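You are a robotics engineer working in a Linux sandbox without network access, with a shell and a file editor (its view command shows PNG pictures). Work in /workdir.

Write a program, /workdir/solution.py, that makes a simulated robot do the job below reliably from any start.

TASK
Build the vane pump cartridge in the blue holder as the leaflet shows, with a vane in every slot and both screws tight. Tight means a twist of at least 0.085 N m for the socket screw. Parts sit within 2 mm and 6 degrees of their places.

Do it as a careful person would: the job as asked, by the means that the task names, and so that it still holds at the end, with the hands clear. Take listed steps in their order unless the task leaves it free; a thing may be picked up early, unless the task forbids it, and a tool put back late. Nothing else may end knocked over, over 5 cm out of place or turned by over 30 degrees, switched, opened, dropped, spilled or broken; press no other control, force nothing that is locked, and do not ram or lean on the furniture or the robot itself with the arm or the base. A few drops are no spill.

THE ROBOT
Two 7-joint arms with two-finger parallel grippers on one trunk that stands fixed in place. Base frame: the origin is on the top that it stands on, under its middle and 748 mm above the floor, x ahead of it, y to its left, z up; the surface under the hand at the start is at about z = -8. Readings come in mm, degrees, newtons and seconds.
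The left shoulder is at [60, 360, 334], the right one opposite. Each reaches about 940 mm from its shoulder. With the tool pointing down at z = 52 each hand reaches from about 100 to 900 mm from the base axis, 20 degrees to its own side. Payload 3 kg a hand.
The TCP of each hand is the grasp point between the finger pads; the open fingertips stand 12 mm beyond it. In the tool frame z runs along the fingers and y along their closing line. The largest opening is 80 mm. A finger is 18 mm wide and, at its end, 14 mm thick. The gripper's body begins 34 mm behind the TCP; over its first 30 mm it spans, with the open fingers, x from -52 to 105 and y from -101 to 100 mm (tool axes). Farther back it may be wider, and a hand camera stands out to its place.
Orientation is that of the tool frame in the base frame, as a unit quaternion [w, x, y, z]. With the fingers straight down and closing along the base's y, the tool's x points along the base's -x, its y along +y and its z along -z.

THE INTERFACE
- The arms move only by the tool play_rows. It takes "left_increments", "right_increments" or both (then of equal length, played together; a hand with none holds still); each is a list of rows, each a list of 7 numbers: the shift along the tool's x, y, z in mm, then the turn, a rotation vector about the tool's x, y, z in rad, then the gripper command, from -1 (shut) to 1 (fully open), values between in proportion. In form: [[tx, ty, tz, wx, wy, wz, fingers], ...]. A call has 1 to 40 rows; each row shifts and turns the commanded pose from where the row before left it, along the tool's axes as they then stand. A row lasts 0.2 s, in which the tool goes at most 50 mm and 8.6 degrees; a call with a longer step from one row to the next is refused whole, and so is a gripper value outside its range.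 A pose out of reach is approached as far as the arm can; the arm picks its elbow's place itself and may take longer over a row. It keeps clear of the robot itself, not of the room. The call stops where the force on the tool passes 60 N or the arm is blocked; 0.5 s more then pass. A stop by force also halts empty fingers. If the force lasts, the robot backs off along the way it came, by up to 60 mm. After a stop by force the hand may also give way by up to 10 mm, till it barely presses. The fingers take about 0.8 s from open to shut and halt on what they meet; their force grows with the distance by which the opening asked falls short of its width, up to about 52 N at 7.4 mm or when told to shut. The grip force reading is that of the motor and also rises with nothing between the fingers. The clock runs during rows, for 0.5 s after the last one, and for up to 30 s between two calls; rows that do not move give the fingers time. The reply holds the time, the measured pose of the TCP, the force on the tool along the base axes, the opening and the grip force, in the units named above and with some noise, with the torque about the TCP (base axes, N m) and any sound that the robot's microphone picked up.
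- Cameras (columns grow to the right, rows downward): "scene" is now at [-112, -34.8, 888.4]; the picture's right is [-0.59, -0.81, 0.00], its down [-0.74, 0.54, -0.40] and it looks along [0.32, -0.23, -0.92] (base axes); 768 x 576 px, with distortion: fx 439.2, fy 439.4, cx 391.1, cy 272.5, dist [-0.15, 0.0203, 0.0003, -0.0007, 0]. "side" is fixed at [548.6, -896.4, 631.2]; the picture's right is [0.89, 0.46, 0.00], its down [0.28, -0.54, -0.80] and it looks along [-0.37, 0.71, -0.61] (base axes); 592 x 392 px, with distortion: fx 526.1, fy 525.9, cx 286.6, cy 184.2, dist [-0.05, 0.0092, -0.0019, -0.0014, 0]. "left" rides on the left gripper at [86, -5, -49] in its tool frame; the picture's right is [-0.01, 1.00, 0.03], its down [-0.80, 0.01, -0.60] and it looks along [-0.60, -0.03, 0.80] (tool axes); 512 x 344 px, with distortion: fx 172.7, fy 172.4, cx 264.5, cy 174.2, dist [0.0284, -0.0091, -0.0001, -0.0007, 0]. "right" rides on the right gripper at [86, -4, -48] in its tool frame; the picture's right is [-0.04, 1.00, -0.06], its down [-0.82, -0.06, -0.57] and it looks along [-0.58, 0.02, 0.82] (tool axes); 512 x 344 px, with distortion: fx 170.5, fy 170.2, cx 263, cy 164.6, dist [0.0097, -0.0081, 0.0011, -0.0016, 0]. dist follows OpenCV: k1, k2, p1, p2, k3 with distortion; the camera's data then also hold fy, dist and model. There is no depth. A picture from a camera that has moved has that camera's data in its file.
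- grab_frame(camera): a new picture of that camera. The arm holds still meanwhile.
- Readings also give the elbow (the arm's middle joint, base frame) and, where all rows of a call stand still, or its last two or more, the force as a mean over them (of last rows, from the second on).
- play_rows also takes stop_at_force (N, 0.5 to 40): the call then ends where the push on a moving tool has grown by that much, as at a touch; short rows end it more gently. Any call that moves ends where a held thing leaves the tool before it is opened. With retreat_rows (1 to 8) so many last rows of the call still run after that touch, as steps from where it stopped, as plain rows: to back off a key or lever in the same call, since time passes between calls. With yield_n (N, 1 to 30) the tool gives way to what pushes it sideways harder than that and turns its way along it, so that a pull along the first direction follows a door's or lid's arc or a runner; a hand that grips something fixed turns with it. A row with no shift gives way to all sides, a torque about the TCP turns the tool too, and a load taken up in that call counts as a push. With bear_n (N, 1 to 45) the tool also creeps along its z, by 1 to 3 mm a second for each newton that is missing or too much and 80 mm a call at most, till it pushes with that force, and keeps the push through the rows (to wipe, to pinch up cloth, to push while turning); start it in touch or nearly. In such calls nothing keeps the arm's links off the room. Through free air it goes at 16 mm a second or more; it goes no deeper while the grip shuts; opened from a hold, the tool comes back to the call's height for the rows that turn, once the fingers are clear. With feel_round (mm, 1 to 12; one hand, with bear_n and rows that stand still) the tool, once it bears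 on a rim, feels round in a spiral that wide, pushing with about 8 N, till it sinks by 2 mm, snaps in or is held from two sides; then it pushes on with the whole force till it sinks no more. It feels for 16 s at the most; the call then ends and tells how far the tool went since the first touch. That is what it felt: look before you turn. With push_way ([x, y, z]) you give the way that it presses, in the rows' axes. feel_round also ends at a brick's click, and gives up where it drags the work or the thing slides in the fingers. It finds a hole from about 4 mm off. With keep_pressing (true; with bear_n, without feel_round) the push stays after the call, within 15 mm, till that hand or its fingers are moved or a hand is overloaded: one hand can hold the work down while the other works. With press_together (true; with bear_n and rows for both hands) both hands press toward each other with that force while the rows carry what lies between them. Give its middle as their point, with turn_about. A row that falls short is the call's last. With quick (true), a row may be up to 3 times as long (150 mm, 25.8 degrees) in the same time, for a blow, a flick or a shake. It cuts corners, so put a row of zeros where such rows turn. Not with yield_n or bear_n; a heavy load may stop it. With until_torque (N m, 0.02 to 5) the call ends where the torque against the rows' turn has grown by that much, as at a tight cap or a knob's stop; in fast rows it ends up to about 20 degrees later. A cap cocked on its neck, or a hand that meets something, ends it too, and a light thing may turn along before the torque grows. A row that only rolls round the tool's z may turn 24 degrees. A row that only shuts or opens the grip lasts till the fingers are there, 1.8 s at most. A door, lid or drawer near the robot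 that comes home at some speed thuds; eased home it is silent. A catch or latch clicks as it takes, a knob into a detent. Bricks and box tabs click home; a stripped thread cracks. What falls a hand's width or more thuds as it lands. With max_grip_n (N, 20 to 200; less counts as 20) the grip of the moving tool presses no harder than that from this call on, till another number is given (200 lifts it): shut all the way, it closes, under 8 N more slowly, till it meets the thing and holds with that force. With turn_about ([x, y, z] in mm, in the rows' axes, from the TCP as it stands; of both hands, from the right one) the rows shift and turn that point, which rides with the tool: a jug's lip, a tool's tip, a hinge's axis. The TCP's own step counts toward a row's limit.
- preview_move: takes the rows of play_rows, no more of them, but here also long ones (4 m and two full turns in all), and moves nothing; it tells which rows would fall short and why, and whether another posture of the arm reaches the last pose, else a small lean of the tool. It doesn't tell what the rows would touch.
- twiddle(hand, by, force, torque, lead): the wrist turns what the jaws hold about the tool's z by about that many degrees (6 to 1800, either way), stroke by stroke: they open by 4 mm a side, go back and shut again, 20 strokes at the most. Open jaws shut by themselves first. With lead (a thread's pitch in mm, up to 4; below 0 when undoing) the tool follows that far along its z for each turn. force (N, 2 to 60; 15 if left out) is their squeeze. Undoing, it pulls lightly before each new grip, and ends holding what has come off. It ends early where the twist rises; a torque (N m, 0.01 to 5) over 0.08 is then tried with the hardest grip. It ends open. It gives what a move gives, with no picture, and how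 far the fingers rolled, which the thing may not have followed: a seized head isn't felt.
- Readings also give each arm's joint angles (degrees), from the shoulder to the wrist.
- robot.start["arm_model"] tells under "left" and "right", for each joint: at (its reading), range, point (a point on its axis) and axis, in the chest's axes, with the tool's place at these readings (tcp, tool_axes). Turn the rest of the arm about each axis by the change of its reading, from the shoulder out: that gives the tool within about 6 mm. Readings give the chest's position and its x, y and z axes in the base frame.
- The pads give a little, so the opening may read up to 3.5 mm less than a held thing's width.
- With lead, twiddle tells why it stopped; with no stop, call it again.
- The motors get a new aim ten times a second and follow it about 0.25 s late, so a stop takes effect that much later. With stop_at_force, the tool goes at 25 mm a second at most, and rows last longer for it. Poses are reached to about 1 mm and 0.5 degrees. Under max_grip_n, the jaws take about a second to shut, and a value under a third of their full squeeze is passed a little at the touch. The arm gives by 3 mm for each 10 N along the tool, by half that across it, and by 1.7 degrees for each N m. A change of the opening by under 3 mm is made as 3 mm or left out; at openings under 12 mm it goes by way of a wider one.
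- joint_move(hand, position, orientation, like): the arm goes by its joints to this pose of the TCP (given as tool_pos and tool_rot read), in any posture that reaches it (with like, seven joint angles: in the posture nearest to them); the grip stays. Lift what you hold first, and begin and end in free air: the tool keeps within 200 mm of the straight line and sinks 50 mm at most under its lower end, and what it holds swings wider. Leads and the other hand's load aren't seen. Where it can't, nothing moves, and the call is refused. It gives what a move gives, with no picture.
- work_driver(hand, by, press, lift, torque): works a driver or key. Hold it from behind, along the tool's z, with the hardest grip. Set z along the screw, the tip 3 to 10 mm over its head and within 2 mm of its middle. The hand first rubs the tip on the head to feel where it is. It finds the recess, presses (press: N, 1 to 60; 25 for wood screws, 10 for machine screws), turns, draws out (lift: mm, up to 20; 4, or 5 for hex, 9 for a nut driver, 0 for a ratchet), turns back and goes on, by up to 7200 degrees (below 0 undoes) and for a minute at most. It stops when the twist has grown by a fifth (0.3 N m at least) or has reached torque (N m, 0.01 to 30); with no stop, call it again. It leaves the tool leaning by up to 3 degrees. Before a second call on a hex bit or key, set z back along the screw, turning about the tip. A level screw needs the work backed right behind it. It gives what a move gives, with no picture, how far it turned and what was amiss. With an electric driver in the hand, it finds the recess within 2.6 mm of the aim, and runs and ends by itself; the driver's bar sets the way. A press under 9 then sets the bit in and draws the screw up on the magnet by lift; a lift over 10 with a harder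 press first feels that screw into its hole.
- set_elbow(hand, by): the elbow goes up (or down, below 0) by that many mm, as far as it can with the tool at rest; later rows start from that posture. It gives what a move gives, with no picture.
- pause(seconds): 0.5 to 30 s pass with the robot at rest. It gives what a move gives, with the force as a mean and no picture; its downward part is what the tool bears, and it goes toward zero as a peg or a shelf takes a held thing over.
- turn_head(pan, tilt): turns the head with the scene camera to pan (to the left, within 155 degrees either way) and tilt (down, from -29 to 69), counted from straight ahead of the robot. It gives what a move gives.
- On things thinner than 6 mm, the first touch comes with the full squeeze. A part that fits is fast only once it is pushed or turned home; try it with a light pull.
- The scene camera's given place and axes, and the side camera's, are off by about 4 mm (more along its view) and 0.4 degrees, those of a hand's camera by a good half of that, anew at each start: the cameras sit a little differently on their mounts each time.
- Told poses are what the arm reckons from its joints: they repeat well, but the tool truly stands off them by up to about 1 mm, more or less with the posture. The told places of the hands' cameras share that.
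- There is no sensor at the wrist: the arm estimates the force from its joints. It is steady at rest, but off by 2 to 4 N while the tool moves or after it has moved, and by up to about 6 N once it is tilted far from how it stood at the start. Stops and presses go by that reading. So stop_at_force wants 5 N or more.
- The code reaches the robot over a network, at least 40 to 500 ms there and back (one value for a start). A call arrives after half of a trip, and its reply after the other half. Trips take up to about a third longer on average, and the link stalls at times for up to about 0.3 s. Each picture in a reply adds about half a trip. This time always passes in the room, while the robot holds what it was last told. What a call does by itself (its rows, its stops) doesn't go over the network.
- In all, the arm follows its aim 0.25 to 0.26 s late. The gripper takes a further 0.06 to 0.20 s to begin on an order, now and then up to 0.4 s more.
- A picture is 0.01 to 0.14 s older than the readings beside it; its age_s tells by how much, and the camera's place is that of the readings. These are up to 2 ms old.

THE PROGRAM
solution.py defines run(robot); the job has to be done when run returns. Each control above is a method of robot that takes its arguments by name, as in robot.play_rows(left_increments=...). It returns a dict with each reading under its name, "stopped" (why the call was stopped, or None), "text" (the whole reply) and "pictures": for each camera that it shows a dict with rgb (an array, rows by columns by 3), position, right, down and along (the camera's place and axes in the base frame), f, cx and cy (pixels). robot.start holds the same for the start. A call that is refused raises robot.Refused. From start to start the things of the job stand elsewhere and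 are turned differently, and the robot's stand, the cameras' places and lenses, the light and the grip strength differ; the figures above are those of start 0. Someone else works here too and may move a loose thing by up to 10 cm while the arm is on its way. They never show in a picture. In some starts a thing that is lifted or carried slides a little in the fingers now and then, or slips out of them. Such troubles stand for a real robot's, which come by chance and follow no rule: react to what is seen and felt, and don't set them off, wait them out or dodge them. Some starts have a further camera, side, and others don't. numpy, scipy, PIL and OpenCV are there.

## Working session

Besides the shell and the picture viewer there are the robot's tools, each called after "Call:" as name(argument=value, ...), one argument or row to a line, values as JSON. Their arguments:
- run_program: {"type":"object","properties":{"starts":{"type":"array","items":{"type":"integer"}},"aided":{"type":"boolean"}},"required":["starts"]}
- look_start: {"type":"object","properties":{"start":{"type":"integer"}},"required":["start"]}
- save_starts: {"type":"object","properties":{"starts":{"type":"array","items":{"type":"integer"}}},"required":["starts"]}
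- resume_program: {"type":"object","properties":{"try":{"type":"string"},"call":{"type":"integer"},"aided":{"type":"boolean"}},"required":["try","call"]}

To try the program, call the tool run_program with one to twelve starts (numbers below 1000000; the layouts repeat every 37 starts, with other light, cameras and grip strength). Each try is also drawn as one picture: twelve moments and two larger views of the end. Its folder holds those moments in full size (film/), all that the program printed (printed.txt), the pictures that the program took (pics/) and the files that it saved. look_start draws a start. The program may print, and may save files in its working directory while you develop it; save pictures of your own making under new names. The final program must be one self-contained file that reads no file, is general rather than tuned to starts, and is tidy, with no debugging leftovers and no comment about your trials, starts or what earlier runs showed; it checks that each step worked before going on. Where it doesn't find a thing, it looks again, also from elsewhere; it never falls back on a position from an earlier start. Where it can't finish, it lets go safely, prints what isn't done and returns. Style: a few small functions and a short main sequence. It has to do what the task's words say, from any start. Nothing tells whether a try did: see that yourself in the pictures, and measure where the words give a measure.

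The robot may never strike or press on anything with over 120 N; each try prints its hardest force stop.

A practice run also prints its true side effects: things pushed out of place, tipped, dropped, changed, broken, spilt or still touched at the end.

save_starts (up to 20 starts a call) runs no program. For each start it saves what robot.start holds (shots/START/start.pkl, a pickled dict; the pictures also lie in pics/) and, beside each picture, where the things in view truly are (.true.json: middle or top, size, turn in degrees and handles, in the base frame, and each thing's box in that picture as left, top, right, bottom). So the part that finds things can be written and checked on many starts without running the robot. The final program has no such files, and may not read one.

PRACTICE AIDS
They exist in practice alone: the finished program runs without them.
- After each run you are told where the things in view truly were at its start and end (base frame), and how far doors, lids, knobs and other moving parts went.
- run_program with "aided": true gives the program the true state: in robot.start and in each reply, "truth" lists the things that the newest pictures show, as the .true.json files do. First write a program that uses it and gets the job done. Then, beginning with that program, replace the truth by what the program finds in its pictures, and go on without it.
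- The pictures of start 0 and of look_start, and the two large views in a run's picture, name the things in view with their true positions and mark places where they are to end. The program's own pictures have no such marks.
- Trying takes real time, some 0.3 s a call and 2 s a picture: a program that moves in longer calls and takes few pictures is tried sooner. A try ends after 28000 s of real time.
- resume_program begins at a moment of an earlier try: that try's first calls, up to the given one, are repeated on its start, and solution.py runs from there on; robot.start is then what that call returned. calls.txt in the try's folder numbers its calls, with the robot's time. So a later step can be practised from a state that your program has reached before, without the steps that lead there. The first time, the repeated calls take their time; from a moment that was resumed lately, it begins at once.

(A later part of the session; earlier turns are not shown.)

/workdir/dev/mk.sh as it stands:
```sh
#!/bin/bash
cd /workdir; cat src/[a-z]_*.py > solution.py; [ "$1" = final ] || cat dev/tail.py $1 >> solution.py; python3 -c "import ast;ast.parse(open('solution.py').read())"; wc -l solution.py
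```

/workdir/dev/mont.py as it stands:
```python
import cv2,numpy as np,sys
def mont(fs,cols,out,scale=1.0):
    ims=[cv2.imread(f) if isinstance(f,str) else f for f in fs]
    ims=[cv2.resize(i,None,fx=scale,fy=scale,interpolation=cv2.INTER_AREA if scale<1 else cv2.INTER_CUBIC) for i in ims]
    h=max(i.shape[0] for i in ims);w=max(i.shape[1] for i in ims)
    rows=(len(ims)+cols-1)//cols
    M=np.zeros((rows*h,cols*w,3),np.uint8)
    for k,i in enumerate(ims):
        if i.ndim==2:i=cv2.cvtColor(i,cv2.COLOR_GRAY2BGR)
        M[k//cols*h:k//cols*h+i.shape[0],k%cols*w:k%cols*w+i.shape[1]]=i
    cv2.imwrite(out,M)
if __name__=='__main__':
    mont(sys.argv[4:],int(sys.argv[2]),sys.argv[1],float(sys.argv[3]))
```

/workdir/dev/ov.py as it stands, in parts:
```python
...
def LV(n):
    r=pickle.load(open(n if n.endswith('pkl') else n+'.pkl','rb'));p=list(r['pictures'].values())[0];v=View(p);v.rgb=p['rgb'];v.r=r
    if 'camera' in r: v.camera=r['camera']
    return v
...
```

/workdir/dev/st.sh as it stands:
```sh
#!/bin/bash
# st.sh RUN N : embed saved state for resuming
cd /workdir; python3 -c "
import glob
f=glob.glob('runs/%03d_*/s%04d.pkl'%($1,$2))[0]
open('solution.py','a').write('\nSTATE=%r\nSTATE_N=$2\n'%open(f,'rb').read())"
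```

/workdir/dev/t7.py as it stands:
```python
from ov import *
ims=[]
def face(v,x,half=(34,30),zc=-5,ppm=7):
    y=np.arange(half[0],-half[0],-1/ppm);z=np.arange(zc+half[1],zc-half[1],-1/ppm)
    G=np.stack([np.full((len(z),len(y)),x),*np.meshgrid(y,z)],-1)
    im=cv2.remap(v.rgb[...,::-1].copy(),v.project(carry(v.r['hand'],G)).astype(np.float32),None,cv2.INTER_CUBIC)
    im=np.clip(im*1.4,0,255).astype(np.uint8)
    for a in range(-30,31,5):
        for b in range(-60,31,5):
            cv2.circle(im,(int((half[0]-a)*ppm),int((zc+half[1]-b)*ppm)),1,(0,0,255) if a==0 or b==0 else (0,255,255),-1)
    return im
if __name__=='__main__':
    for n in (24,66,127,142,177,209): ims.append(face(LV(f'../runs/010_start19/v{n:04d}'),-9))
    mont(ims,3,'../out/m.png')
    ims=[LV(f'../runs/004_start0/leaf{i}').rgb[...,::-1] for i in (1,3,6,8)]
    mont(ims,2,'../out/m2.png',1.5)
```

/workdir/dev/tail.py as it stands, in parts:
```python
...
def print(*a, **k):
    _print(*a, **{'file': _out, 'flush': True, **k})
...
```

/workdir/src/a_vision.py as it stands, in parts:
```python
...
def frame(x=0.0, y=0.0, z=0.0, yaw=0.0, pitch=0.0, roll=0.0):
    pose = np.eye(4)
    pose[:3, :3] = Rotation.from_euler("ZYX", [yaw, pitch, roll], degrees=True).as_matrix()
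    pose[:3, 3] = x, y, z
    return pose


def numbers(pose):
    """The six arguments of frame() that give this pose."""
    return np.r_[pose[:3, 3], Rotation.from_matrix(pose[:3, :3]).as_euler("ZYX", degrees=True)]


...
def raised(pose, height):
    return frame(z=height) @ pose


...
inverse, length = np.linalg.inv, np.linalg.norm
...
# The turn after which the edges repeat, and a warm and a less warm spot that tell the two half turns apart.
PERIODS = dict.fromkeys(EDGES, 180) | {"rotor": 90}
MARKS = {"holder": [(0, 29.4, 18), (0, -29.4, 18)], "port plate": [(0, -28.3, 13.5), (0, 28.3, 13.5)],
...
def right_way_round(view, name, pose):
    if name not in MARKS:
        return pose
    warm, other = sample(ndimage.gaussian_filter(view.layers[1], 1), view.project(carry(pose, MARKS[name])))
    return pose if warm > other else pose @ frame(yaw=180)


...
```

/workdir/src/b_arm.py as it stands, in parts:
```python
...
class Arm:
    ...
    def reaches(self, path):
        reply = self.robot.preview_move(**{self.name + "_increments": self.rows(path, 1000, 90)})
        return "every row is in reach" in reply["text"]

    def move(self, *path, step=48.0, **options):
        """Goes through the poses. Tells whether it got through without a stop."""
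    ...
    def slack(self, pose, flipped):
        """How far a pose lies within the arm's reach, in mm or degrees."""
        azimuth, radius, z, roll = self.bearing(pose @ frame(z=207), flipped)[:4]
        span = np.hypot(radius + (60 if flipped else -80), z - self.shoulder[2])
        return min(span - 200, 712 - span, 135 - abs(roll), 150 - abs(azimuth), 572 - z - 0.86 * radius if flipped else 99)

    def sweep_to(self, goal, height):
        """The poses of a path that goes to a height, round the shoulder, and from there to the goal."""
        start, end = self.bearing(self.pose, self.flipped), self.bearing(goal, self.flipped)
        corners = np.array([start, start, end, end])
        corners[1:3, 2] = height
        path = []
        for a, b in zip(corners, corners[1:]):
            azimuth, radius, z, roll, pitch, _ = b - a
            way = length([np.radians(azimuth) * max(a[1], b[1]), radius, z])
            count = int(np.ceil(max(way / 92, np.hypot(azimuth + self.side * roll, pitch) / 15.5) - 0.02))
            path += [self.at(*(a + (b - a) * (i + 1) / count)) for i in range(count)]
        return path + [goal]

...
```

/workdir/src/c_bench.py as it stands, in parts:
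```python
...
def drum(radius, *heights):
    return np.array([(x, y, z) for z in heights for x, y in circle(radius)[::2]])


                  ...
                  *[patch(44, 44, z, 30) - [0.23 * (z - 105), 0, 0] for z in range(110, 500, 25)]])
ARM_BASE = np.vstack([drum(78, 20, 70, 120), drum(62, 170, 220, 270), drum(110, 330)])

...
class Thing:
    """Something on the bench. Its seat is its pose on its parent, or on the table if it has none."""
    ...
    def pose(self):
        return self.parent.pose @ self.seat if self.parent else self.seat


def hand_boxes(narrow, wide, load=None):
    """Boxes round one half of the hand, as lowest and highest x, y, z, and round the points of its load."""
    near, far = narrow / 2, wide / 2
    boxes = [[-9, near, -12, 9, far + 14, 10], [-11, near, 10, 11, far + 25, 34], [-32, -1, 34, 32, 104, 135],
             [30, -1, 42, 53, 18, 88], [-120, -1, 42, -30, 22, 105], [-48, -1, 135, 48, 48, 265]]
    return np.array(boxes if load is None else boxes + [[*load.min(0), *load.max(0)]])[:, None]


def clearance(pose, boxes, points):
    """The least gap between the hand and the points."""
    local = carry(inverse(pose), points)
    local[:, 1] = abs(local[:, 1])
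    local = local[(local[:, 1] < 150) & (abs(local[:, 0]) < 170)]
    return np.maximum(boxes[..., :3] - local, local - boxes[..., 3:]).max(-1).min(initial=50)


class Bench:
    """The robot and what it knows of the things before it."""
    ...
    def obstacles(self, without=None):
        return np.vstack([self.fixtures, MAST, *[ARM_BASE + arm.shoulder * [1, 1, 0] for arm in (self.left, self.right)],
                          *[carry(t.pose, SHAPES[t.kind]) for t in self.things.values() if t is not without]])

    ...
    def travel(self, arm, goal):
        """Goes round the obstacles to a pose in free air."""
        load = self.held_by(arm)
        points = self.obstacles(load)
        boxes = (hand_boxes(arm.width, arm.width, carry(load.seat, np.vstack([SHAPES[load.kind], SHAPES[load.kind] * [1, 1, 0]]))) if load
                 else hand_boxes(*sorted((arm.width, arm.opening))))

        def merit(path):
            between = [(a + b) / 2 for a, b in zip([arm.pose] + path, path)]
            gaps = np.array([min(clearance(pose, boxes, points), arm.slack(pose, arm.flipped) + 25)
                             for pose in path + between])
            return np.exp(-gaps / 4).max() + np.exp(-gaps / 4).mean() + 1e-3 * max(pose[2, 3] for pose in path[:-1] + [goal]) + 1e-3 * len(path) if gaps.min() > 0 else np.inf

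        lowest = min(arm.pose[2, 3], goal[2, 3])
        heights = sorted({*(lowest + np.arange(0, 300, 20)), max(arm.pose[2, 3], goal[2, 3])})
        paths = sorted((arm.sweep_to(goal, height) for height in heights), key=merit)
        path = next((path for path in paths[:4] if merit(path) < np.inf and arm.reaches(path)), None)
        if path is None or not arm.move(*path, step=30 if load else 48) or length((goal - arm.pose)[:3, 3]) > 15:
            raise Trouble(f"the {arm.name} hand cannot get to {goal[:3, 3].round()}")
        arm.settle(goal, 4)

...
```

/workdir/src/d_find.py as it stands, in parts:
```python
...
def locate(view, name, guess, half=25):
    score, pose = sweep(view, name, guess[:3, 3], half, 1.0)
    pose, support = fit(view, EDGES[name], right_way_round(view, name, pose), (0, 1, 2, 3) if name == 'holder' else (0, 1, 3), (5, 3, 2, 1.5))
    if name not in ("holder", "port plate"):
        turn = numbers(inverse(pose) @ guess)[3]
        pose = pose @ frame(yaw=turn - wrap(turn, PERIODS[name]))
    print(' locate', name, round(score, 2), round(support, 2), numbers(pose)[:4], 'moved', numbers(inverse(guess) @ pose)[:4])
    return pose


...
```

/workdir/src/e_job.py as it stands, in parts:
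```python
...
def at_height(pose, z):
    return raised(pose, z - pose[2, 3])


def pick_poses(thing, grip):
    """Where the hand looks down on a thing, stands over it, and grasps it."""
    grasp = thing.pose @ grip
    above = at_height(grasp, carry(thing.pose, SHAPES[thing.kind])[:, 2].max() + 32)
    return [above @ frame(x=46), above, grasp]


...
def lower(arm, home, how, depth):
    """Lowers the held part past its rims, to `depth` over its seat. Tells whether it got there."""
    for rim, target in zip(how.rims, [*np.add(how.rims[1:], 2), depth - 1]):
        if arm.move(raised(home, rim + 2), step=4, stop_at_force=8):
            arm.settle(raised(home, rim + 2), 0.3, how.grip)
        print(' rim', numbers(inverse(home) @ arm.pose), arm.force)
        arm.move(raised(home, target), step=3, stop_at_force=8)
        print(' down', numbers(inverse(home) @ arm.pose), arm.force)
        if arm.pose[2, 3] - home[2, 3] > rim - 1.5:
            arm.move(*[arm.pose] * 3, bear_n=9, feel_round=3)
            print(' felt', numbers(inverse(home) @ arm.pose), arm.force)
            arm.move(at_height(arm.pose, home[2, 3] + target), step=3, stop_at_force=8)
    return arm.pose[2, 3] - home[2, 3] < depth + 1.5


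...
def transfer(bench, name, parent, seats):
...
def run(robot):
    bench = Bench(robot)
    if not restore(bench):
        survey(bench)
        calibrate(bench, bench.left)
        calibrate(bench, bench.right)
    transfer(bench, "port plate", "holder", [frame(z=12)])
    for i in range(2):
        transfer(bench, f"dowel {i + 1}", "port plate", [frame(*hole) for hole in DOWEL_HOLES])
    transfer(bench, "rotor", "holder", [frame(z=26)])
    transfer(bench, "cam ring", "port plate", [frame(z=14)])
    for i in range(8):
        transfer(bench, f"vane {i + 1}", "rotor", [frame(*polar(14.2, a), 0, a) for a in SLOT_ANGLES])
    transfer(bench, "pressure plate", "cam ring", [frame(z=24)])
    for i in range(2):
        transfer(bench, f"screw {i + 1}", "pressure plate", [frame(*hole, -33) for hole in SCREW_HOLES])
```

```bash
cd /workdir && ls runs | tail -12; ls runs/017_start16 | head -80 | tr '\n' ' '; cat runs/017_start16/out.txt | cut -c1-170 | tail -60; cat dev/vw.py dev/ov.py dev/fc.py
```

```text
009_start19
010_start19
011_start19
012_start19
013_start19
014_start19
015_start19
016_start13
016_start6
016_start9
017_start16
017_start56
calls.txt film film.png log.txt out.txt pics printed.txt s0063.pkl s0088.pkl s0106.pkl s0128.pkl s0147.pkl solution.py v0009.pkl v0013.pkl v0017.pkl v0025.pkl v0029.pkl v0033.pkl v0040.pkl v0043.pkl v0050.pkl v0063.pkl v0066.pkl v0069.pkl v0076.pkl v0088.pkl v0091.pkl v0098.pkl v0106.pkl v0113.pkl v0120.pkl v0128.pkl v0131.pkl v0138.pkl v0147.pkl v0154.pkl  down [-0.06 -0.38 10.9   0.34  0.15  0.05] [-1.3 -0.8 -2.4]
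 press 15 [ 0.56 -0.22  8.1   0.34  0.05  0.1 ] [-2.2  1.9 13.9]
 press 30 [ 1.2  -0.2   0.1   0.34  0.05  0.1 ] [-2.8  7.  25.9]
#88 mark port plate 0.79 [ 0.02  0.09  0.   -0.77]
 seated False
 TRUE [0.35 0.04] 0.0 2
plan dowel 1.83 left (False, False) [15.  0.]
#91 locate pin block 0.64 0.77 [ 404.44 -231.4    -8.01  -92.42] moved [-0.22 -0.1   0.   -0.03]
 grasp 4.0 [ 0.29  0.1  -0.59 -0.24 -0.16 -0.02] [ 0.7 -0.6  0. ]
#98 INHAND [-0.82 -0.18 -0.19] 0
 mark holder 0.66 [-0.06  0.38  0.   -0.19]
 mark port plate 0.75 [-0.09 -0.15  0.    0.49]
 rim [-0.15  0.06 16.2  -0.1  -0.05 -0.1 ] [ 0.1 -1.4  0.5]
 down [ 0.13  0.1  10.6   0.    0.26 -0.  ] [-0.5 -0.1 -2.8]
 press 15 [ 0.85  0.07  8.2   0.    0.2  -0.1 ] [-5.3  2.4 14.2]
 press 30 [ 1.39 -0.2   0.6   0.    0.26 -0.  ] [-3.7  5.  24.6]
#106 mark port plate 0.68 [-0.17 -0.14  0.   -0.12]
 seated False
 TRUE [ 0.72 -0.36] 1.0 3
plan rotor 1.66 right (False, False) [45.  0.]
#113 locate rotor 0.63 0.81 [169.3   82.93  -8.01  41.97] moved [ 1.14 -3.54  0.    0.92]
 grasp 36.4 [-0.43 -0.13  0.41  0.03  0.16 -0.  ] [-0.7 -0.9 -0.2]
#120 INHAND [-0.95 -0.21  0.21] 0
 mark holder 0.61 [-1.66 -1.69  0.    0.18]
 mark holder 0.61 [-0.03 -0.05  0.    0.04]
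 rim [-0.15 -0.19 31.8   0.24 -0.07 -0.22] [ 0.2  1.5 -1.6]
 down [-0.04  0.15 28.3   0.24 -0.04 -0.11] [ 0.4  1.  -0.1]
#128 mark rotor 0.76 [-0.44 -0.45  0.   -0.48]
 seated False
 TRUE [ 0.62 -0.26] 0.0 0
plan cam ring 2.11 right (False, False) [60.  0.]
#131 locate cam ring 0.66 0.63 [212.03 -32.84  -8.01  79.55] moved [-1.32 -2.19  0.    0.02]
 grasp 59.8 [ 0.14  0.19 -0.39 -0.26 -0.04 -0.11] [-0.9  0.8 -0.1]
#138 INHAND [-1.81  0.2   1.61] 0
 mark holder 0.63 [ 0.23  0.1   0.   -0.1 ]
 rim [ 0.32  0.23 33.7   0.01  0.29 -0.29] [-0.7  0.2 -3.3]
 down [ 0.13 -0.08 32.7  -0.13  0.29 -0.3 ] [ 1.   0.4 -1.3]
  #143 play_rows {'stopped': 'stopped in row 3 (right hand): it sank and bears again, or is held from two sides; the commanded pose is now the measured one', 'the right t
 felt [-0.76 -0.03  0.4  -0.01 -0.    0.  ] [-1.1  0.5 -2.2]
#147 mark cam ring 0.7 [ 0.08 -0.92  0.    0.89]
 seated True
 TRUE [ 1.37 -1.3 ] 0.0 0
plan vane 7.69 left (False, False) [180.   0.]
#154 locate vane block 0.72 0.8 [ 251.59 -280.03   -8.01   67.14] moved [-0.21 -1.71  0.    1.17]
 grasp 0.0 [ 8.86 -0.41 27.01 -0.46  0.09  0.45] [ 0.7  0.5 -0.7]
Traceback (most recent call last):
  File "solution.py", line 807, in run
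    _run(r)
    ~~~~^^^
  File "solution.py", line 757, in run
    transfer(bench, f"vane {i + 1}", "rotor", [frame(*polar(14.2, a), 0, a) for a in SLOT_ANGLES])
    ~~~~~~~~^^^^^^^^^^^^^^^^^^^^^^^^^^^^^^^^^^^^^^^^^^^^^^^^^^^^^^^^^^^^^^^^^^^^^^^^^^^^^^^^^^^^^^
  File "solution.py", line 740, in transfer
    pick(bench, thing, move)
    ~~~~^^^^^^^^^^^^^^^^^^^^
  File "solution.py", line 682, in pick
    raise Trouble(f"the fingers closed to {arm.width} mm on the {thing.kind}")
<run_path>.Trouble: the fingers closed to 0.0 mm on the vane

calls 169 cpu 12
from ov import *
d=sys.argv[1];import glob
d=glob.glob(f'/workdir/runs/{int(d):03d}_*')[0]
ims=[]
for n in sys.argv[2:]:
    v=LV(f'{d}/v{int(n):04d}');im=v.rgb[...,::-1].copy();h,w=im.shape[:2];im=im[:h*3//4,w//2-h*3//8:w//2+h*3//8];im=cv2.resize(im,(400,400),interpolation=cv2.INTER_CUBIC);cv2.putText(im,n,(3,20),0,.6,(0,255,255),2);ims.append(im)
mont(ims,4,'/workdir/out/m.png')
import sys,json,pickle,time;sys.path[:0]=['/workdir/src','/workdir/dev']
from a_vision import *
from mont import mont
np.set_printoptions(suppress=True,precision=2,linewidth=170)
def LV(n):
    r=pickle.load(open(n if n.endswith('pkl') else n+'.pkl','rb'));p=list(r['pictures'].values())[0];v=View(p);v.rgb=p['rgb'];v.r=r
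    if 'camera' in r: v.camera=r['camera']
    return v
def overlay(v,edges,pose,half=45,size=500,corr=np.eye(4),centre=None,gain=1.0):
    cam=v.camera@corr
    c=carry(pose,[0,0,np.median(edges[:,5])] if centre is None else centre);u=v.project(c,cam);h=half*v.focal[0]/carry(inverse(cam),c)[2];k=size/2/h
    M=np.array([[k,0,size/2-k*u[0]],[0,k,size/2-k*u[1]]]);im=cv2.warpAffine(np.clip(v.rgb[...,::-1]*gain,0,255).astype(np.uint8),M,(size,size),flags=cv2.INTER_CUBIC)
    pts,nr,fd,w=match_edges(v,cam,edges,pose,1.5)
    for a,b,x in zip(v.project(carry(pose,pts),cam),fd,w):
        a=(M@[*a,1]).round().astype(int);b=(M@[*b,1]).round().astype(int)
        if x>.2: cv2.line(im,tuple(map(int,a)),tuple(map(int,b)),(0,255,255),1)
        cv2.circle(im,tuple(map(int,a)),1,(0,255,0) if x>.2 else (0,0,255),-1)
    return im
from t7 import *
import glob
d=glob.glob(f'/workdir/runs/{int(sys.argv[1]):03d}_*')[0]
fs=[f'{d}/v{int(n):04d}' for n in sys.argv[2:]] or sorted(glob.glob(d+'/v*.pkl'))[:8]
mont([face(LV(f),0,(22,30),-12,7) for f in fs],4,'../out/m.png')
```

```bash
cd /workdir && cat runs/017_start56/out.txt | cut -c1-170 | tail -22; python3 -c "
import json
d=json.load(open('shots/16/all.json'))
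for t in (d if isinstance(d,list) else d.values()): print(json.dumps(t)[:260])
"
```

```text
 seated False
 TRUE [ 0.87 -0.05] 0.6 2
plan dowel 1.57 right (False, False) [-135.    0.]
#76 locate pin block 0.47 0.59 [ 426.17 -141.08   -8.56 -109.91] moved [-41.81  -0.38   0.     0.07]
plan dowel 1.57 right (False, False) [-135.    0.]
#79 locate pin block 0.35 0.56 [ 426.09 -140.67   -8.56 -109.95] moved [-0.36 -0.22  0.   -0.05]
 grasp 0.0 [ 0.12 -0.33 -0.34  0.12  0.12  0.19] [0.7 0.4 0.1]
Traceback (most recent call last):
  File "solution.py", line 807, in run
    _run(r)
    ~~~~^^^
  File "solution.py", line 753, in run
    transfer(bench, f"dowel {i + 1}", "port plate", [frame(*hole) for hole in DOWEL_HOLES])
    ~~~~~~~~^^^^^^^^^^^^^^^^^^^^^^^^^^^^^^^^^^^^^^^^^^^^^^^^^^^^^^^^^^^^^^^^^^^^^^^^^^^^^^^
  File "solution.py", line 740, in transfer
    pick(bench, thing, move)
    ~~~~^^^^^^^^^^^^^^^^^^^^
  File "solution.py", line 682, in pick
    raise Trouble(f"the fingers closed to {arm.width} mm on the {thing.kind}")
<run_path>.Trouble: the fingers closed to 0.0 mm on the dowel

calls 82 cpu 10
{"name": "notched port plate", "centre": [457.0, -27.0, -1.0], "size": [60.0, 59.0, 14.0], "yaw": 28.0, "tilt": 0, "foot_top_z": [-8.0, 6.0]}
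{"name": "slotted rotor", "centre": [170.0, 82.0, 4.0], "size": [37.0, 37.0, 24.0], "yaw": 42.0, "tilt": 0, "foot_top_z": [-8.0, 16.0]}
{"name": "cam ring", "centre": [213.0, -34.0, 4.0], "size": [60.0, 60.0, 24.0], "yaw": 80.0, "tilt": 0, "foot_top_z": [-8.0, 16.0]}
{"name": "hubbed pressure plate", "centre": [374.0, 146.0, 5.0], "size": [60.0, 60.0, 26.0], "yaw": 67.0, "tilt": 0, "foot_top_z": [-8.0, 18.0]}
{"name": "vane", "centre": [256.0, -223.0, 9.0], "size": [10.0, 3.0, 24.0], "yaw": 157.0, "tilt": 0, "foot_top_z": [-3.0, 21.0]}
{"name": "vane", "centre": [242.0, -256.0, 9.0], "size": [10.0, 3.0, 24.0], "yaw": 157.0, "tilt": 0, "foot_top_z": [-3.0, 21.0]}
{"name": "vane", "centre": [228.0, -290.0, 9.0], "size": [10.0, 3.0, 24.0], "yaw": 157.0, "tilt": 0, "foot_top_z": [-3.0, 21.0]}
{"name": "vane", "centre": [213.0, -323.0, 9.0], "size": [10.0, 3.0, 24.0], "yaw": 157.0, "tilt": 0, "foot_top_z": [-3.0, 21.0]}
{"name": "vane", "centre": [289.0, -237.0, 9.0], "size": [10.0, 3.0, 24.0], "yaw": 157.0, "tilt": 0, "foot_top_z": [-3.0, 21.0]}
{"name": "vane", "centre": [275.0, -271.0, 9.0], "size": [10.0, 3.0, 24.0], "yaw": 157.0, "tilt": 0, "foot_top_z": [-3.0, 21.0]}
{"name": "vane", "centre": [261.0, -304.0, 9.0], "size": [10.0, 3.0, 24.0], "yaw": 157.0, "tilt": 0, "foot_top_z": [-3.0, 21.0]}
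{"name": "vane", "centre": [247.0, -337.0, 9.0], "size": [10.0, 3.0, 24.0], "yaw": 157.0, "tilt": 0, "foot_top_z": [-3.0, 21.0]}
{"name": "dowel pin", "centre": [407.0, -159.0, 20.0], "size": [5.0, 5.0, 46.0], "yaw": -112.0, "tilt": 0, "foot_top_z": [-3.0, 43.0]}
{"name": "dowel pin", "centre": [406.0, -193.0, 20.0], "size": [5.0, 5.0, 46.0], "yaw": -105.0, "tilt": 0, "foot_top_z": [-3.0, 43.0]}
{"name": "socket screw", "centre": [404.0, -227.0, 23.0], "size": [10.0, 10.0, 51.0], "yaw": 109.0, "tilt": 0, "foot_top_z": [-3.0, 48.0]}
{"name": "socket screw", "centre": [403.0, -261.0, 23.0], "size": [10.0, 10.0, 51.0], "yaw": -125.0, "tilt": 0, "foot_top_z": [-3.0, 48.0]}
```

```bash
cd /workdir && tail -22 runs/017_start16/log.txt | cut -c1-330; sed -n '121,127p' runs/017_start16/log.txt | cut -c1-400; cd dev; python3 - <<'E'
from ov import *
ims=[]
for n in (76,79):
    v=LV(f'../runs/017_start56/v{n:04d}'); ims.append(v.rgb[...,::-1])
mont(ims,2,'../out/m.png')
E
```

```text
148 None preview_move {'right_increments': 16}     {'every row is in reach': ''} every row is in reach
149 255.4 play_rows {'right_increments': 31} [380.2, -301.0, 399.5] [0.2, 0.1, -1.7] 67.7 [-126.4, 52.2, 147.7, 145.7, -25.2, 82.7, 36.0] {} 
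150 257.7 play_rows {'right_increments': 7} [330.6, -330.5, 620.3] [-0.6, -0.8, -0.7] 67.7 [-125.4, 49.1, 158.7, 112.0, -17.5, 113.9, 33.0] {} 
151 260.7 play_rows {'left_increments': 11} [249.3, 89.5, 400.0] [-0.7, 0.1, 0.8] 13.0 [63.8, -42.4, -7.0, 146.6, -4.8, 75.6, 59.7] {} 
152 None preview_move {'left_increments': 11}     {'every row is in reach': ''} every row is in reach
153 266.2 play_rows {'left_increments': 21} [288.1, -353.0, 51.3] [1.0, 0.1, -0.3] 13.0 [72.7, 57.2, -0.6, 71.9, 0.7, 50.9, 48.1] {} 
154 None grab_frame {'camera': 'left'}     {'taken': ''} 
155 268.0 play_rows {'left_increments': 2} [255.8, -340.6, 52.6] [0.2, 0.0, -0.7] 13.0 [75.9, 52.9, -1.9, 79.7, 1.9, 47.7, 50.1] {'left hand out of reach, approached as far as the arm can': "row 1 (row 1: the arm would meet the robot's body; short by 10.0 mm and 0.0 degrees)"} 
156 269.1 play_rows {'left_increments': 1} [255.1, -340.6, 50.9] [0.7, 0.6, -0.7] 13.0 [75.9, 53.1, -1.9, 79.5, 1.9, 47.8, 50.2] {'left hand out of reach, approached as far as the arm can': "row 1 (row 1: the arm would meet the robot's body; short by 13.0 mm and 0.0 degrees)"} 
157 270.1 play_rows {'left_increments': 1} [255.2, -340.6, 51.1] [0.7, 0.6, -0.7] 13.0 [75.9, 53.1, -1.9, 79.5, 1.9, 47.8, 50.2] {'left hand out of reach, approached as far as the arm can': "row 1 (row 1: the arm would meet the robot's body; short by 12.0 mm and 0.0 degrees)"} 
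158 271.2 play_rows {'left_increments': 1} [255.2, -340.6, 51.0] [0.6, 0.6, -0.7] 13.0 [75.9, 53.1, -1.9, 79.5, 1.9, 47.8, 50.2] {'left hand out of reach, approached as far as the arm can': "row 1 (row 1: the arm would meet the robot's body; short by 12.0 mm and 0.0 degrees)"} 
159 272.2 play_rows {'left_increments': 1} [255.2, -340.6, 51.0] [0.6, 0.6, -0.7] 13.0 [75.9, 53.1, -1.9, 79.5, 1.9, 47.8, 50.2] {'left hand out of reach, approached as far as the arm can': "row 1 (row 1: the arm would meet the robot's body; short by 12.0 mm and 0.0 degrees)"} 
160 273.3 play_rows {'left_increments': 1} [255.2, -340.6, 51.0] [0.7, 0.7, -0.7] 13.0 [75.9, 53.1, -1.9, 79.5, 1.9, 47.8, 50.2] {'left hand out of reach, approached as far as the arm can': "row 1 (row 1: the arm would meet the robot's body; short by 12.0 mm and 0.0 degrees)"} 
161 274.3 play_rows {'left_increments': 1} [255.2, -340.6, 51.0] [0.7, 0.7, -0.8] 13.0 [75.9, 53.1, -1.9, 79.5, 1.9, 47.8, 50.2] {'left hand out of reach, approached as far as the arm can': "row 1 (row 1: the arm would meet the robot's body; short by 12.0 mm and 0.0 degrees)"} 
162 275.4 play_rows {'left_increments': 1, 'stop_at_force': 10} [255.2, -340.6, 51.0] [0.7, 0.6, -0.7] 13.0 [75.9, 53.1, -1.9, 79.5, 1.9, 47.8, 50.2] {'left hand out of reach, approached as far as the arm can': "row 1 (row 1: the arm would meet the robot's body; short by 28.0 mm and 1.0 degrees)"} 
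163 276.5 play_rows {'left_increments': 1} [255.2, -340.6, 51.0] [0.7, 0.7, -0.7] 13.0 [75.9, 53.1, -1.9, 79.5, 1.9, 47.8, 50.2] {'left hand out of reach, approached as far as the arm can': "row 1 (row 1: the arm would meet the robot's body; short by 23.0 mm and 0.0 degrees)"} 
164 277.5 play_rows {'left_increments': 1} [255.2, -340.6, 51.0] [0.7, 0.6, -0.7] 13.0 [75.9, 53.1, -1.9, 79.5, 1.9, 47.8, 50.2] {'left hand out of reach, approached as far as the arm can': "row 1 (row 1: the arm would meet the robot's body; short by 23.0 mm and 0.0 degrees)"} 
165 278.6 play_rows {'left_increments': 1} [255.2, -340.6, 51.0] [0.7, 0.6, -0.7] 13.0 [75.9, 53.1, -1.9, 79.5, 1.9, 47.8, 50.2] {'left hand out of reach, approached as far as the arm can': "row 1 (row 1: the arm would meet the robot's body; short by 23.0 mm and 0.0 degrees)"} 
166 279.6 play_rows {'left_increments': 1} [255.2, -340.6, 51.0] [0.6, 0.6, -0.7] 13.0 [75.9, 53.1, -1.9, 79.5, 1.9, 47.8, 50.2] {'left hand out of reach, approached as far as the arm can': "row 1 (row 1: the arm would meet the robot's body; short by 23.0 mm and 0.0 degrees)"} 
167 280.7 play_rows {'left_increments': 1} [255.2, -340.6, 51.0] [0.7, 0.6, -0.7] 13.0 [75.9, 53.1, -1.9, 79.5, 1.9, 47.8, 50.2] {'left hand out of reach, approached as far as the arm can': "row 1 (row 1: the arm would meet the robot's body; short by 23.0 mm and 0.0 degrees)"} 
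168 281.7 play_rows {'left_increments': 1} [255.2, -340.6, 51.0] [0.6, 0.6, -0.7] 13.0 [75.9, 53.1, -1.9, 79.5, 1.9, 47.8, 50.2] {'left hand out of reach, approached as far as the arm can': "row 1 (row 1: the arm would meet the robot's body; short by 23.0 mm and 0.0 degrees)"} 
169 283.6 play_rows {'left_increments': 3} [255.2, -340.6, 51.0] [0.7, 0.5, -0.7] 0.0 [75.9, 53.1, -1.9, 79.5, 1.9, 47.8, 50.2] {} 
121 208.4 play_rows {'right_increments': 1} [313.4, -41.7, 84.0] [-1.6, 2.4, -2.4] 36.4 [-10.9, 17.1, 54.7, 152.2, -39.2, 22.6, -62.4] {} 
122 210.0 play_rows {'right_increments': 4, 'stop_at_force': 8} [313.7, -41.2, 70.6] [-0.2, 1.7, -1.8] 36.4 [-6.5, 19.7, 49.2, 151.3, -44.4, 21.1, -58.6] {} 
123 211.1 play_rows {'right_increments': 1} [313.7, -41.9, 70.3] [0.4, 1.7, -1.5] 36.4 [-6.6, 19.6, 49.1, 151.4, -44.5, 21.0, -58.6] {} 
124 212.2 play_rows {'right_increments': 1} [313.5, -41.6, 70.2] [0.2, 1.5, -1.6] 36.4 [-6.5, 19.7, 49.0, 151.3, -44.5, 21.1, -58.6] {} 
125 213.7 play_rows {'right_increments': 11, 'stop_at_force': 8} [313.2, -41.8, 66.7] [0.4, 1.0, -0.1] 36.4 [-5.4, 20.3, 47.8, 151.1, -45.7, 20.8, -57.7] {'stopped': "stopped in row 3 (right hand): the force on the tool changed by as much as was asked; the commanded pose now lies on the row's line, as far along as the tool got", 'stopped in row 3 (right hand)': "the force on the tool changed by as
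126 215.3 play_rows {'right_increments': 3} [313.4, -41.8, 66.4] [0.4, 1.0, 1.1] 44.3 [-5.3, 20.3, 47.6, 151.0, -45.8, 20.8, -57.6] {} 
127 217.0 play_rows {'right_increments': 4} [277.0, -13.4, 84.7] [1.0, -0.8, -0.8] 44.3 [-4.3, 17.3, 54.7, 151.7, -39.1, 23.1, -55.3] {} 
```

View /workdir/out/m.png

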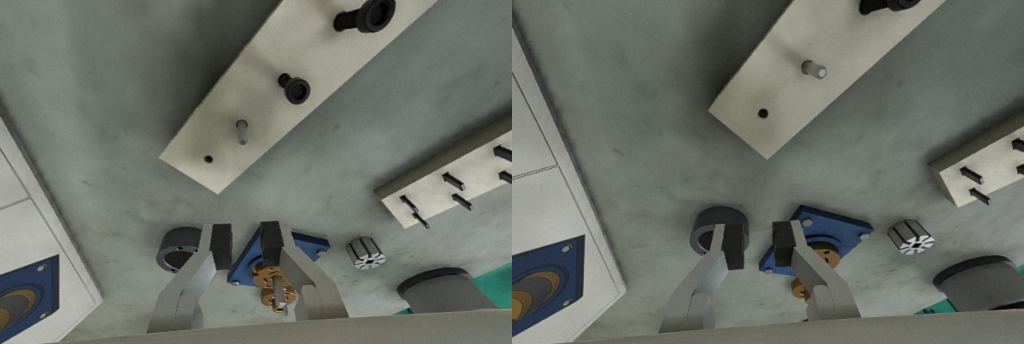

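```bash
cd /workdir
python3 - <<'E'
import re
p='src/c_bench.py';s=open(p).read()
s=s.replace("drum(78, 20, 70, 120), drum(62, 170, 220, 270), drum(110, 330)","drum(98, 20, 70, 120), drum(85, 170, 220, 270), drum(120, 330)")
open(p,'w').write(s)
p='src/a_vision.py';s=open(p).read()
s=s.replace('''| {"rotor": 90}''','''| {"rotor": 90, "pin block": 360}''')
open(p,'w').write(s)
p='src/d_find.py';s=open(p).read()
s=s.replace("right_way_round(view, name, pose), (0, 1, 2, 3)","pose if name == 'pin block' else right_way_round(view, name, pose), (0, 1, 2, 3)")
open(p,'w').write(s)
p='src/e_job.py';s=open(p).read()
s=s.replace('''            arm.move(at_height(arm.pose, home[2, 3] + target), step=3, stop_at_force=8)
''','''        if arm.pose[2, 3] - home[2, 3] > target + 2.5:
            arm.move(at_height(arm.pose, home[2, 3] + target), step=3, stop_at_force=15)
            print(' on', numbers(inverse(home) @ arm.pose), arm.force)
''')
s=s.replace('''    for i in range(8):
        transfer(bench, f"vane {i + 1}",''','''    for i in sorted(range(8), key=lambda i: length(bench.things[f"vane {i + 1}"].pose[:3, 3] - bench.left.shoulder)):
        transfer(bench, f"vane {i + 1}",''')
open(p,'w').write(s)
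E
dev/mk.sh; dev/st.sh 17 147
```

```text
843 solution.py
```

Call:
resume_program(
  try="017_start16",
  call=147,
  aided=true,
)

```text
start 16: the program ran to its end; ended at 399 s after 94 calls; force stops 0; side effects: vp vane2 is still touched; picture: runs/018_start16/film.png
truly, at the start (base frame, mm): notched port plate middle [457.0, -27.0, -1.0], turned 28.0 degrees; slotted rotor middle [170.0, 82.0, 4.0], turned 42.0 degrees; cam ring middle [213.0, -34.0, 4.0], turned 80.0 degrees; hubbed pressure plate middle [374.0, 146.0, 5.0], turned 67.0 degrees; vane middle [256.0, -223.0, 9.0], turned 157.0 degrees; vane middle [242.0, -256.0, 9.0], turned 157.0 degrees; vane middle [228.0, -290.0, 9.0], turned 157.0 degrees; vane middle [213.0, -323.0, 9.0], turned 157.0 degrees; vane middle [289.0, -237.0, 9.0], turned 157.0 degrees; vane middle [275.0, -271.0, 9.0], turned 157.0 degrees; vane middle [261.0, -304.0, 9.0], turned 157.0 degrees; vane middle [247.0, -337.0, 9.0], turned 157.0 degrees; dowel pin middle [407.0, -159.0, 20.0], turned -112.0 degrees; dowel pin middle [406.0, -193.0, 20.0], turned -105.0 degrees; socket screw middle [404.0, -227.0, 23.0], turned 109.0 degrees; socket screw middle [403.0, -261.0, 23.0], turned -125.0 degrees
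truly, at the end (base frame, mm): notched port plate middle [314.0, -42.0, 11.0], turned -83.0 degrees; slotted rotor middle [314.0, -42.0, 30.0], turned 96.0 degrees; cam ring middle [315.0, -42.0, 30.0], turned 96.0 degrees; hubbed pressure plate middle [374.0, 146.0, 5.0], turned 67.0 degrees; vane middle [318.0, -29.0, 30.0], turned -106.0 degrees; vane middle [310.0, -56.0, 30.0], turned 74.0 degrees; vane middle [228.0, -288.0, 42.0], turned 157.0 degrees; vane middle [214.0, -321.0, 9.0], turned 157.0 degrees; vane middle [326.0, -35.0, 30.0], turned 27.0 degrees; vane middle [301.0, -50.0, 30.0], turned 27.0 degrees; vane middle [261.0, -302.0, 9.0], turned 157.0 degrees; vane middle [247.0, -336.0, 9.0], turned 157.0 degrees; dowel pin middle [334.0, -59.0, 27.0], turned -89.0 degrees; dowel pin middle [296.0, -26.0, 28.0], turned -56.0 degrees; socket screw middle [404.0, -227.0, 23.0], turned 109.0 degrees; socket screw middle [403.0, -261.0, 23.0], turned -125.0 degrees
```

```bash
cd /workdir && sed -E 's/ +/ /g' runs/018_start16/out.txt | cut -c1-130
```

```text
plan vane 6.47 left (False, False) [0. 0.]
#154 locate vane block 0.72 0.8 [ 250.42 -280.12 -8.01 67.16] moved [-0.77 -0.67 0. 1.18]
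 grasp 2.2 [ 0.41 -0.22 0.51 0.11 0.22 -0.05] [ 0.3 -1.3 0. ]
#161 INHAND [-1.42 0.06 0.55] 1
 mark holder 0.6 [ 2.11 0.7 0. -0.06]
 mark rotor 0.84 [0.69 0.37 0. 0.47]
 rim [-0.2 0.12 25.9 0.05 -0.05 0.25] [-0.1 -1.9 -0.1]
 down [-0.07 0.37 18.7 0.05 -0.05 0.25] [ 0.6 -1.3 -0.2]
#170 mark rotor 0.85 [ 0.33 0.09 0. -0.4 ]
 seated True
 TRUE [0.12 0.39] 0.0 0
plan vane 6.65 left (False, False) [180. 0.]
#173 locate vane block 0.67 0.86 [ 251.91 -280.93 -8.01 67.29] moved [-0.17 -1.7 0. 0.13]
 grasp 2.2 [ 0.03 0.52 0.11 -0.13 -0.2 -0.43] [-0.3 -1.6 0.6]
#181 INHAND [-0.71 -0.02 0.46] 0
 mark holder 0.57 [-0.58 -0.53 0. 0.03]
 mark rotor 0.89 [-0.31 0.18 0. 0.02]
 rim [-0.19 -0.1 26.1 -0.27 -0.22 -0.06] [-0.2 -1.6 -0.4]
 down [ 0.35 -0.16 18.4 0.2 0.33 0.09] [-0.8 -0.1 -0.2]
#189 mark rotor 0.87 [-0.23 0.18 0. 0.33]
 seated True
 TRUE [0.59 0.19] 0.0 0
plan vane 6.94 left (False, False) [180. 0.]
#192 locate vane block 0.73 0.81 [ 252.17 -280.26 -8.01 67.29] moved [0.72 0.02 0. 0. ]
 grasp 2.2 [-0.36 0.29 0.51 0.34 0.09 -0.13] [ 1.5 -0.6 0.5]
#200 INHAND [-0.94 0.31 0.36] 1
 mark holder 0.57 [0.31 0.63 0. 0.01]
 mark rotor 0.84 [ 0.28 -0.13 0. -0.21]
 rim [ 0.38 -0.07 25.7 -0.37 0.05 0.32] [-0.1 -0.9 -0.6]
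 down [ 0.17 0.29 19. 0.05 0. -0.57] [-0.4 -0.8 0. ]
#212 mark rotor 0.85 [ 0.15 0.2 0. -0.11]
 seated True
 TRUE [0.48 0.5 ] 0.0 0
plan vane 6.78 left (False, False) [180. 0.]
#215 locate vane block 0.8 0.81 [ 252.2 -279.15 -8.01 67.17] moved [ 1.04 0.41 0. -0.12]
 grasp 2.2 [ 0.37 -0.55 -0.19 0.1 0.05 0.22] [ 1.1 -1. -0.5]
#222 INHAND [-0.56 0.26 0.26] 0
 mark holder 0.55 [-0.53 -0.61 0. 0.09]
 mark rotor 0.91 [-0.22 -0.11 0. 0.01]
 rim [-1. -0.4 26.1 0.1 -0.11 -0.03] [-0.3 -0.1 -1. ]
 down [ 0.67 -0.06 18.5 0.1 -0.11 -0.03] [ 0.8 -0.4 -0.7]
#234 mark rotor 0.91 [-0.23 0.12 0. -0.14]
 seated True
 TRUE [ 0.58 -0.32] 0.0 0
plan vane 9.71 left (False, False) [180. 0.]
#237 locate vane block 0.79 0.77 [ 252.37 -279.04 -8.01 67.06] moved [ 0.17 -0.12 0. -0.11]
 grasp 2.2 [ 0.02 0.01 -0.39 0.21 0.09 -0.13] [ 0.4 -1. -1. ]
Traceback (most recent call last):
 File "solution.py", line 809, in run
 _run(r)
 ~~~~^^^
 File "solution.py", line 759, in run
 transfer(bench, f"vane {i + 1}", "rotor", [frame(*polar(14.2, a), 0, a) for a in SLOT_ANGLES])
 ~~~~~~~~^^^^^^^^^^^^^^^^^^^^^^^^^^^^^^^^^^^^^^^^^^^^^^^^^^^^^^^^^^^^^^^^^^^^^^^^^^^^^^^^^^^^^^
 File "solution.py", line 743, in transfer
 place(bench, thing, parent, move)
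 ~~~~~^^^^^^^^^^^^^^^^^^^^^^^^^^^^
 File "solution.py", line 707, in place
 bench.travel(arm, place_poses(bench, thing, parent.pose @ move.seat, move.grip)[0])
 ~~~~~~~~~~~~^^^^^^^^^^^^^^^^^^^^^^^^^^^^^^^^^^^^^^^^^^^^^^^^^^^^^^^^^^^^^^^^^^^^^^^
 File "solution.py", line 509, in travel
 raise Trouble(f"the {arm.name} hand cannot get to {goal[:3, 3].round()}")
<run_path>.Trouble: the left hand cannot get to [328. -71. 91.]

calls 241 cpu 4
```

```bash
cd /workdir && python3 - <<'E'
p='src/b_arm.py';s=open(p).read()
s=s.replace('''def sweep_to(self, goal, height):''','''def sweep_to(self, goal, height, early=0.5):''')
s=s.replace('''        corners = np.array([start, start, end, end])
        corners[1:3, 2] = height
''','''        corners = np.array([start, start, start + (end - start) * [0.5, 0.5, 0, early, 0.5, 0.5], end, end])
        corners[1:4, 2] = height
''')
open(p,'w').write(s)
p='src/c_bench.py';s=open(p).read()
s=s.replace('''        paths = sorted((arm.sweep_to(goal, height) for height in heights), key=merit)
        path = next((path for path in paths[:4] if merit(path) < np.inf and arm.reaches(path)), None)
''','''        paths = (path for early in (0.5, 0, 1)
                 for path in sorted((arm.sweep_to(goal, height, early) for height in heights), key=merit)[:3])
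        path = next((path for path in paths if merit(path) < np.inf and arm.reaches(path)), None)
''')
open(p,'w').write(s)
E
dev/mk.sh; dev/st.sh 18 234
```

```text
844 solution.py
```

Call:
resume_program(
  try="018_start16",
  call=234,
  aided=true,
)

```text
start 16: the program ran to its end; ended at 400 s after 7 calls; force stops 0; side effects: vp vane2 is still touched; picture: runs/019_start16/film.png
truly, at the start (base frame, mm): notched port plate middle [457.0, -27.0, -1.0], turned 28.0 degrees; slotted rotor middle [170.0, 82.0, 4.0], turned 42.0 degrees; cam ring middle [213.0, -34.0, 4.0], turned 80.0 degrees; hubbed pressure plate middle [374.0, 146.0, 5.0], turned 67.0 degrees; vane middle [256.0, -223.0, 9.0], turned 157.0 degrees; vane middle [242.0, -256.0, 9.0], turned 157.0 degrees; vane middle [228.0, -290.0, 9.0], turned 157.0 degrees; vane middle [213.0, -323.0, 9.0], turned 157.0 degrees; vane middle [289.0, -237.0, 9.0], turned 157.0 degrees; vane middle [275.0, -271.0, 9.0], turned 157.0 degrees; vane middle [261.0, -304.0, 9.0], turned 157.0 degrees; vane middle [247.0, -337.0, 9.0], turned 157.0 degrees; dowel pin middle [407.0, -159.0, 20.0], turned -112.0 degrees; dowel pin middle [406.0, -193.0, 20.0], turned -105.0 degrees; socket screw middle [404.0, -227.0, 23.0], turned 109.0 degrees; socket screw middle [403.0, -261.0, 23.0], turned -125.0 degrees
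truly, at the end (base frame, mm): notched port plate middle [314.0, -42.0, 11.0], turned -83.0 degrees; slotted rotor middle [314.0, -42.0, 30.0], turned 96.0 degrees; cam ring middle [315.0, -43.0, 30.0], turned 96.0 degrees; hubbed pressure plate middle [374.0, 146.0, 5.0], turned 67.0 degrees; vane middle [318.0, -29.0, 30.0], turned -106.0 degrees; vane middle [310.0, -56.0, 30.0], turned 74.0 degrees; vane middle [228.0, -288.0, 43.0], turned 157.0 degrees; vane middle [215.0, -320.0, 9.0], turned 157.0 degrees; vane middle [326.0, -36.0, 30.0], turned 27.0 degrees; vane middle [301.0, -49.0, 30.0], turned 28.0 degrees; vane middle [262.0, -301.0, 9.0], turned 157.0 degrees; vane middle [248.0, -334.0, 9.0], turned 157.0 degrees; socket screw middle [404.0, -227.0, 23.0], turned 109.0 degrees; socket screw middle [403.0, -261.0, 23.0], turned -125.0 degrees; vane block middle [252.0, -278.0, -1.0], turned -113.0 degrees; t-handle hex key middle [401.0, -307.0, 40.0], turned -2.0 degrees
```

```bash
cd /workdir && sed -E 's/ +/ /g' runs/019_start16/out.txt | grep -v "mark\|grasp\|seated" | cut -c1-130
```

```text
plan vane 9.71 left (False, False) [180. 0.]
#237 locate vane block 0.79 0.78 [ 252.64 -279.24 -8.01 67.03] moved [ 0.08 -0.45 0. -0.14]
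Traceback (most recent call last):
 File "solution.py", line 810, in run
 _run(r)
 ~~~~^^^
 File "solution.py", line 760, in run
 transfer(bench, f"vane {i + 1}", "rotor", [frame(*polar(14.2, a), 0, a) for a in SLOT_ANGLES])
 ~~~~~~~~^^^^^^^^^^^^^^^^^^^^^^^^^^^^^^^^^^^^^^^^^^^^^^^^^^^^^^^^^^^^^^^^^^^^^^^^^^^^^^^^^^^^^^
 File "solution.py", line 744, in transfer
 place(bench, thing, parent, move)
 ~~~~~^^^^^^^^^^^^^^^^^^^^^^^^^^^^
 File "solution.py", line 708, in place
 bench.travel(arm, place_poses(bench, thing, parent.pose @ move.seat, move.grip)[0])
 ~~~~~~~~~~~~^^^^^^^^^^^^^^^^^^^^^^^^^^^^^^^^^^^^^^^^^^^^^^^^^^^^^^^^^^^^^^^^^^^^^^^
 File "solution.py", line 510, in travel
 raise Trouble(f"the {arm.name} hand cannot get to {goal[:3, 3].round()}")
<run_path>.Trouble: the left hand cannot get to [328. -71. 91.]

calls 241 cpu 1
```

```bash
cd /workdir && tail -3 runs/019_start16/log.txt | cut -c1-200; cat > dev/off.py <<'E'
# offline: load src + a saved state
import glob,pickle,sys,json,time
exec(''.join(open(f).read() for f in sorted(glob.glob('/workdir/src/[a-z]_*.py'))))
np.set_printoptions(suppress=True,precision=1,linewidth=170)
class Mock:
    Refused=RuntimeError
    def __init__(s,n): s.start=pickle.load(open(f'/workdir/shots/{n%37}/start.pkl','rb'))
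def load(run,n):
    f=glob.glob(f'/workdir/runs/{run}*/s{n:04d}.pkl')[0]
    b=Bench(Mock(int(f.split('start')[1].split('/')[0])));d=pickle.load(open(f,'rb'))
    vars(b).update(d['bench'])
    for a in (b.left,b.right): vars(a).update(d['arms'][a.name])
    b.things={k:Thing(t['kind'],t['seat']) for k,t in d['things'].items()}
    for k,t in d['things'].items(): vars(b.things[k]).update(t,parent=b.things.get(t['parent']))
    return b
E
cd dev; python3 - <<'E'
from off import *
b=load('018',234);t=b.things['vane 7'];
for k,t in b.things.items():
    if t.kind=='vane' and length(t.pose[:2,3]-[228,-288])<8: break
print(k);P=pick_poses(t,frame(z=27,yaw=180));pts=b.obstacles(t);bx=hand_boxes(3,3)
for p in P+[raised(P[1],h) for h in (4,20,40,60,80)]: print(numbers(p),clearance(p,bx,pts),b.left.slack(p,False))
E
```

```text
239 396.4 play_rows {'left_increments': 1, 'stop_at_force': 10} [229.1, -288.5, 24.2] [-0.2, 0.2, 0.1] 13.3 [90.9, 48.6, -17.0, 96.1, 20.4, 38.2, 40.2] {} 
240 398.1 play_rows {'left_increments': 3} [229.0, -288.4, 23.8] [-0.4, 0.2, 0.1] 2.2 [90.9, 48.6, -16.9, 96.1, 20.5, 38.1, 40.1] {} 
241 399.5 play_rows {'left_increments': 3} [229.3, -289.2, 56.7] [0.0, -0.5, -0.5] 2.2 [91.2, 44.9, -17.7, 96.9, 19.2, 41.5, 40.7] {} 
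vane 6
[ 271.  -306.6   52.5  -22.8    0.     0. ] 17.913365537239002 30.400300941772286
[ 228.6 -288.8   52.5  -22.8    0.     0. ] 1.655445717956411 27.405615338978578
[ 228.6 -288.8   24.   -22.8    0.     0. ] 1.655445717956411 27.405615338978578
[ 228.6 -288.8   56.5  -22.8    0.     0. ] 1.655445717956411 27.405615338978578
[ 228.6 -288.8   72.5  -22.8    0.     0. ] -3.1856158069303433 27.405615338978578
[ 228.6 -288.8   92.5  -22.8    0.     0. ] -3.1856158069303433 27.405615338978578
[ 228.6 -288.8  112.5  -22.8    0.     0. ] -3.1856158069303433 27.405615338978578
[ 228.6 -288.8  132.5  -22.8    0.     0. ] -3.1856158069303433 27.405615338978578
```

```bash
cd /workdir && sed -i 's/drum(98, 20, 70, 120), drum(85, 170, 220, 270), drum(120, 330)/drum(95, *range(20, 300, 40)), drum(125, 330)/' src/c_bench.py && dev/mk.sh; dev/st.sh 18 234
```

```text
844 solution.py
```

Call:
resume_program(
  try="018_start16",
  call=234,
  aided=true,
)

```text
start 16: the program ran to its end; ended at 401 s after 8 calls; force stops 0; side effects: vp vane2 is still touched; picture: runs/020_start16/film.png
truly, at the start (base frame, mm): notched port plate middle [457.0, -27.0, -1.0], turned 28.0 degrees; slotted rotor middle [170.0, 82.0, 4.0], turned 42.0 degrees; cam ring middle [213.0, -34.0, 4.0], turned 80.0 degrees; hubbed pressure plate middle [374.0, 146.0, 5.0], turned 67.0 degrees; vane middle [256.0, -223.0, 9.0], turned 157.0 degrees; vane middle [242.0, -256.0, 9.0], turned 157.0 degrees; vane middle [228.0, -290.0, 9.0], turned 157.0 degrees; vane middle [213.0, -323.0, 9.0], turned 157.0 degrees; vane middle [289.0, -237.0, 9.0], turned 157.0 degrees; vane middle [275.0, -271.0, 9.0], turned 157.0 degrees; vane middle [261.0, -304.0, 9.0], turned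 157.0 degrees; vane middle [247.0, -337.0, 9.0], turned 157.0 degrees; dowel pin middle [407.0, -159.0, 20.0], turned -112.0 degrees; dowel pin middle [406.0, -193.0, 20.0], turned -105.0 degrees; socket screw middle [404.0, -227.0, 23.0], turned 109.0 degrees; socket screw middle [403.0, -261.0, 23.0], turned -125.0 degrees
truly, at the end (base frame, mm): notched port plate middle [314.0, -42.0, 11.0], turned -83.0 degrees; slotted rotor middle [314.0, -42.0, 30.0], turned 96.0 degrees; cam ring middle [315.0, -43.0, 30.0], turned 96.0 degrees; hubbed pressure plate middle [374.0, 146.0, 5.0], turned 67.0 degrees; vane middle [228.0, -288.0, 43.0], turned 157.0 degrees; vane middle [214.0, -322.0, 9.0], turned 157.0 degrees; vane middle [261.0, -303.0, 9.0], turned 157.0 degrees; vane middle [247.0, -336.0, 9.0], turned 157.0 degrees; socket screw middle [404.0, -227.0, 23.0], turned 109.0 degrees; socket screw middle [403.0, -261.0, 23.0], turned -125.0 degrees; vane block middle [252.0, -279.0, -1.0], turned -113.0 degrees; t-handle hex key middle [401.0, -307.0, 40.0], turned -2.0 degrees; pin block middle [404.0, -231.0, 6.0], turned -92.0 degrees
```

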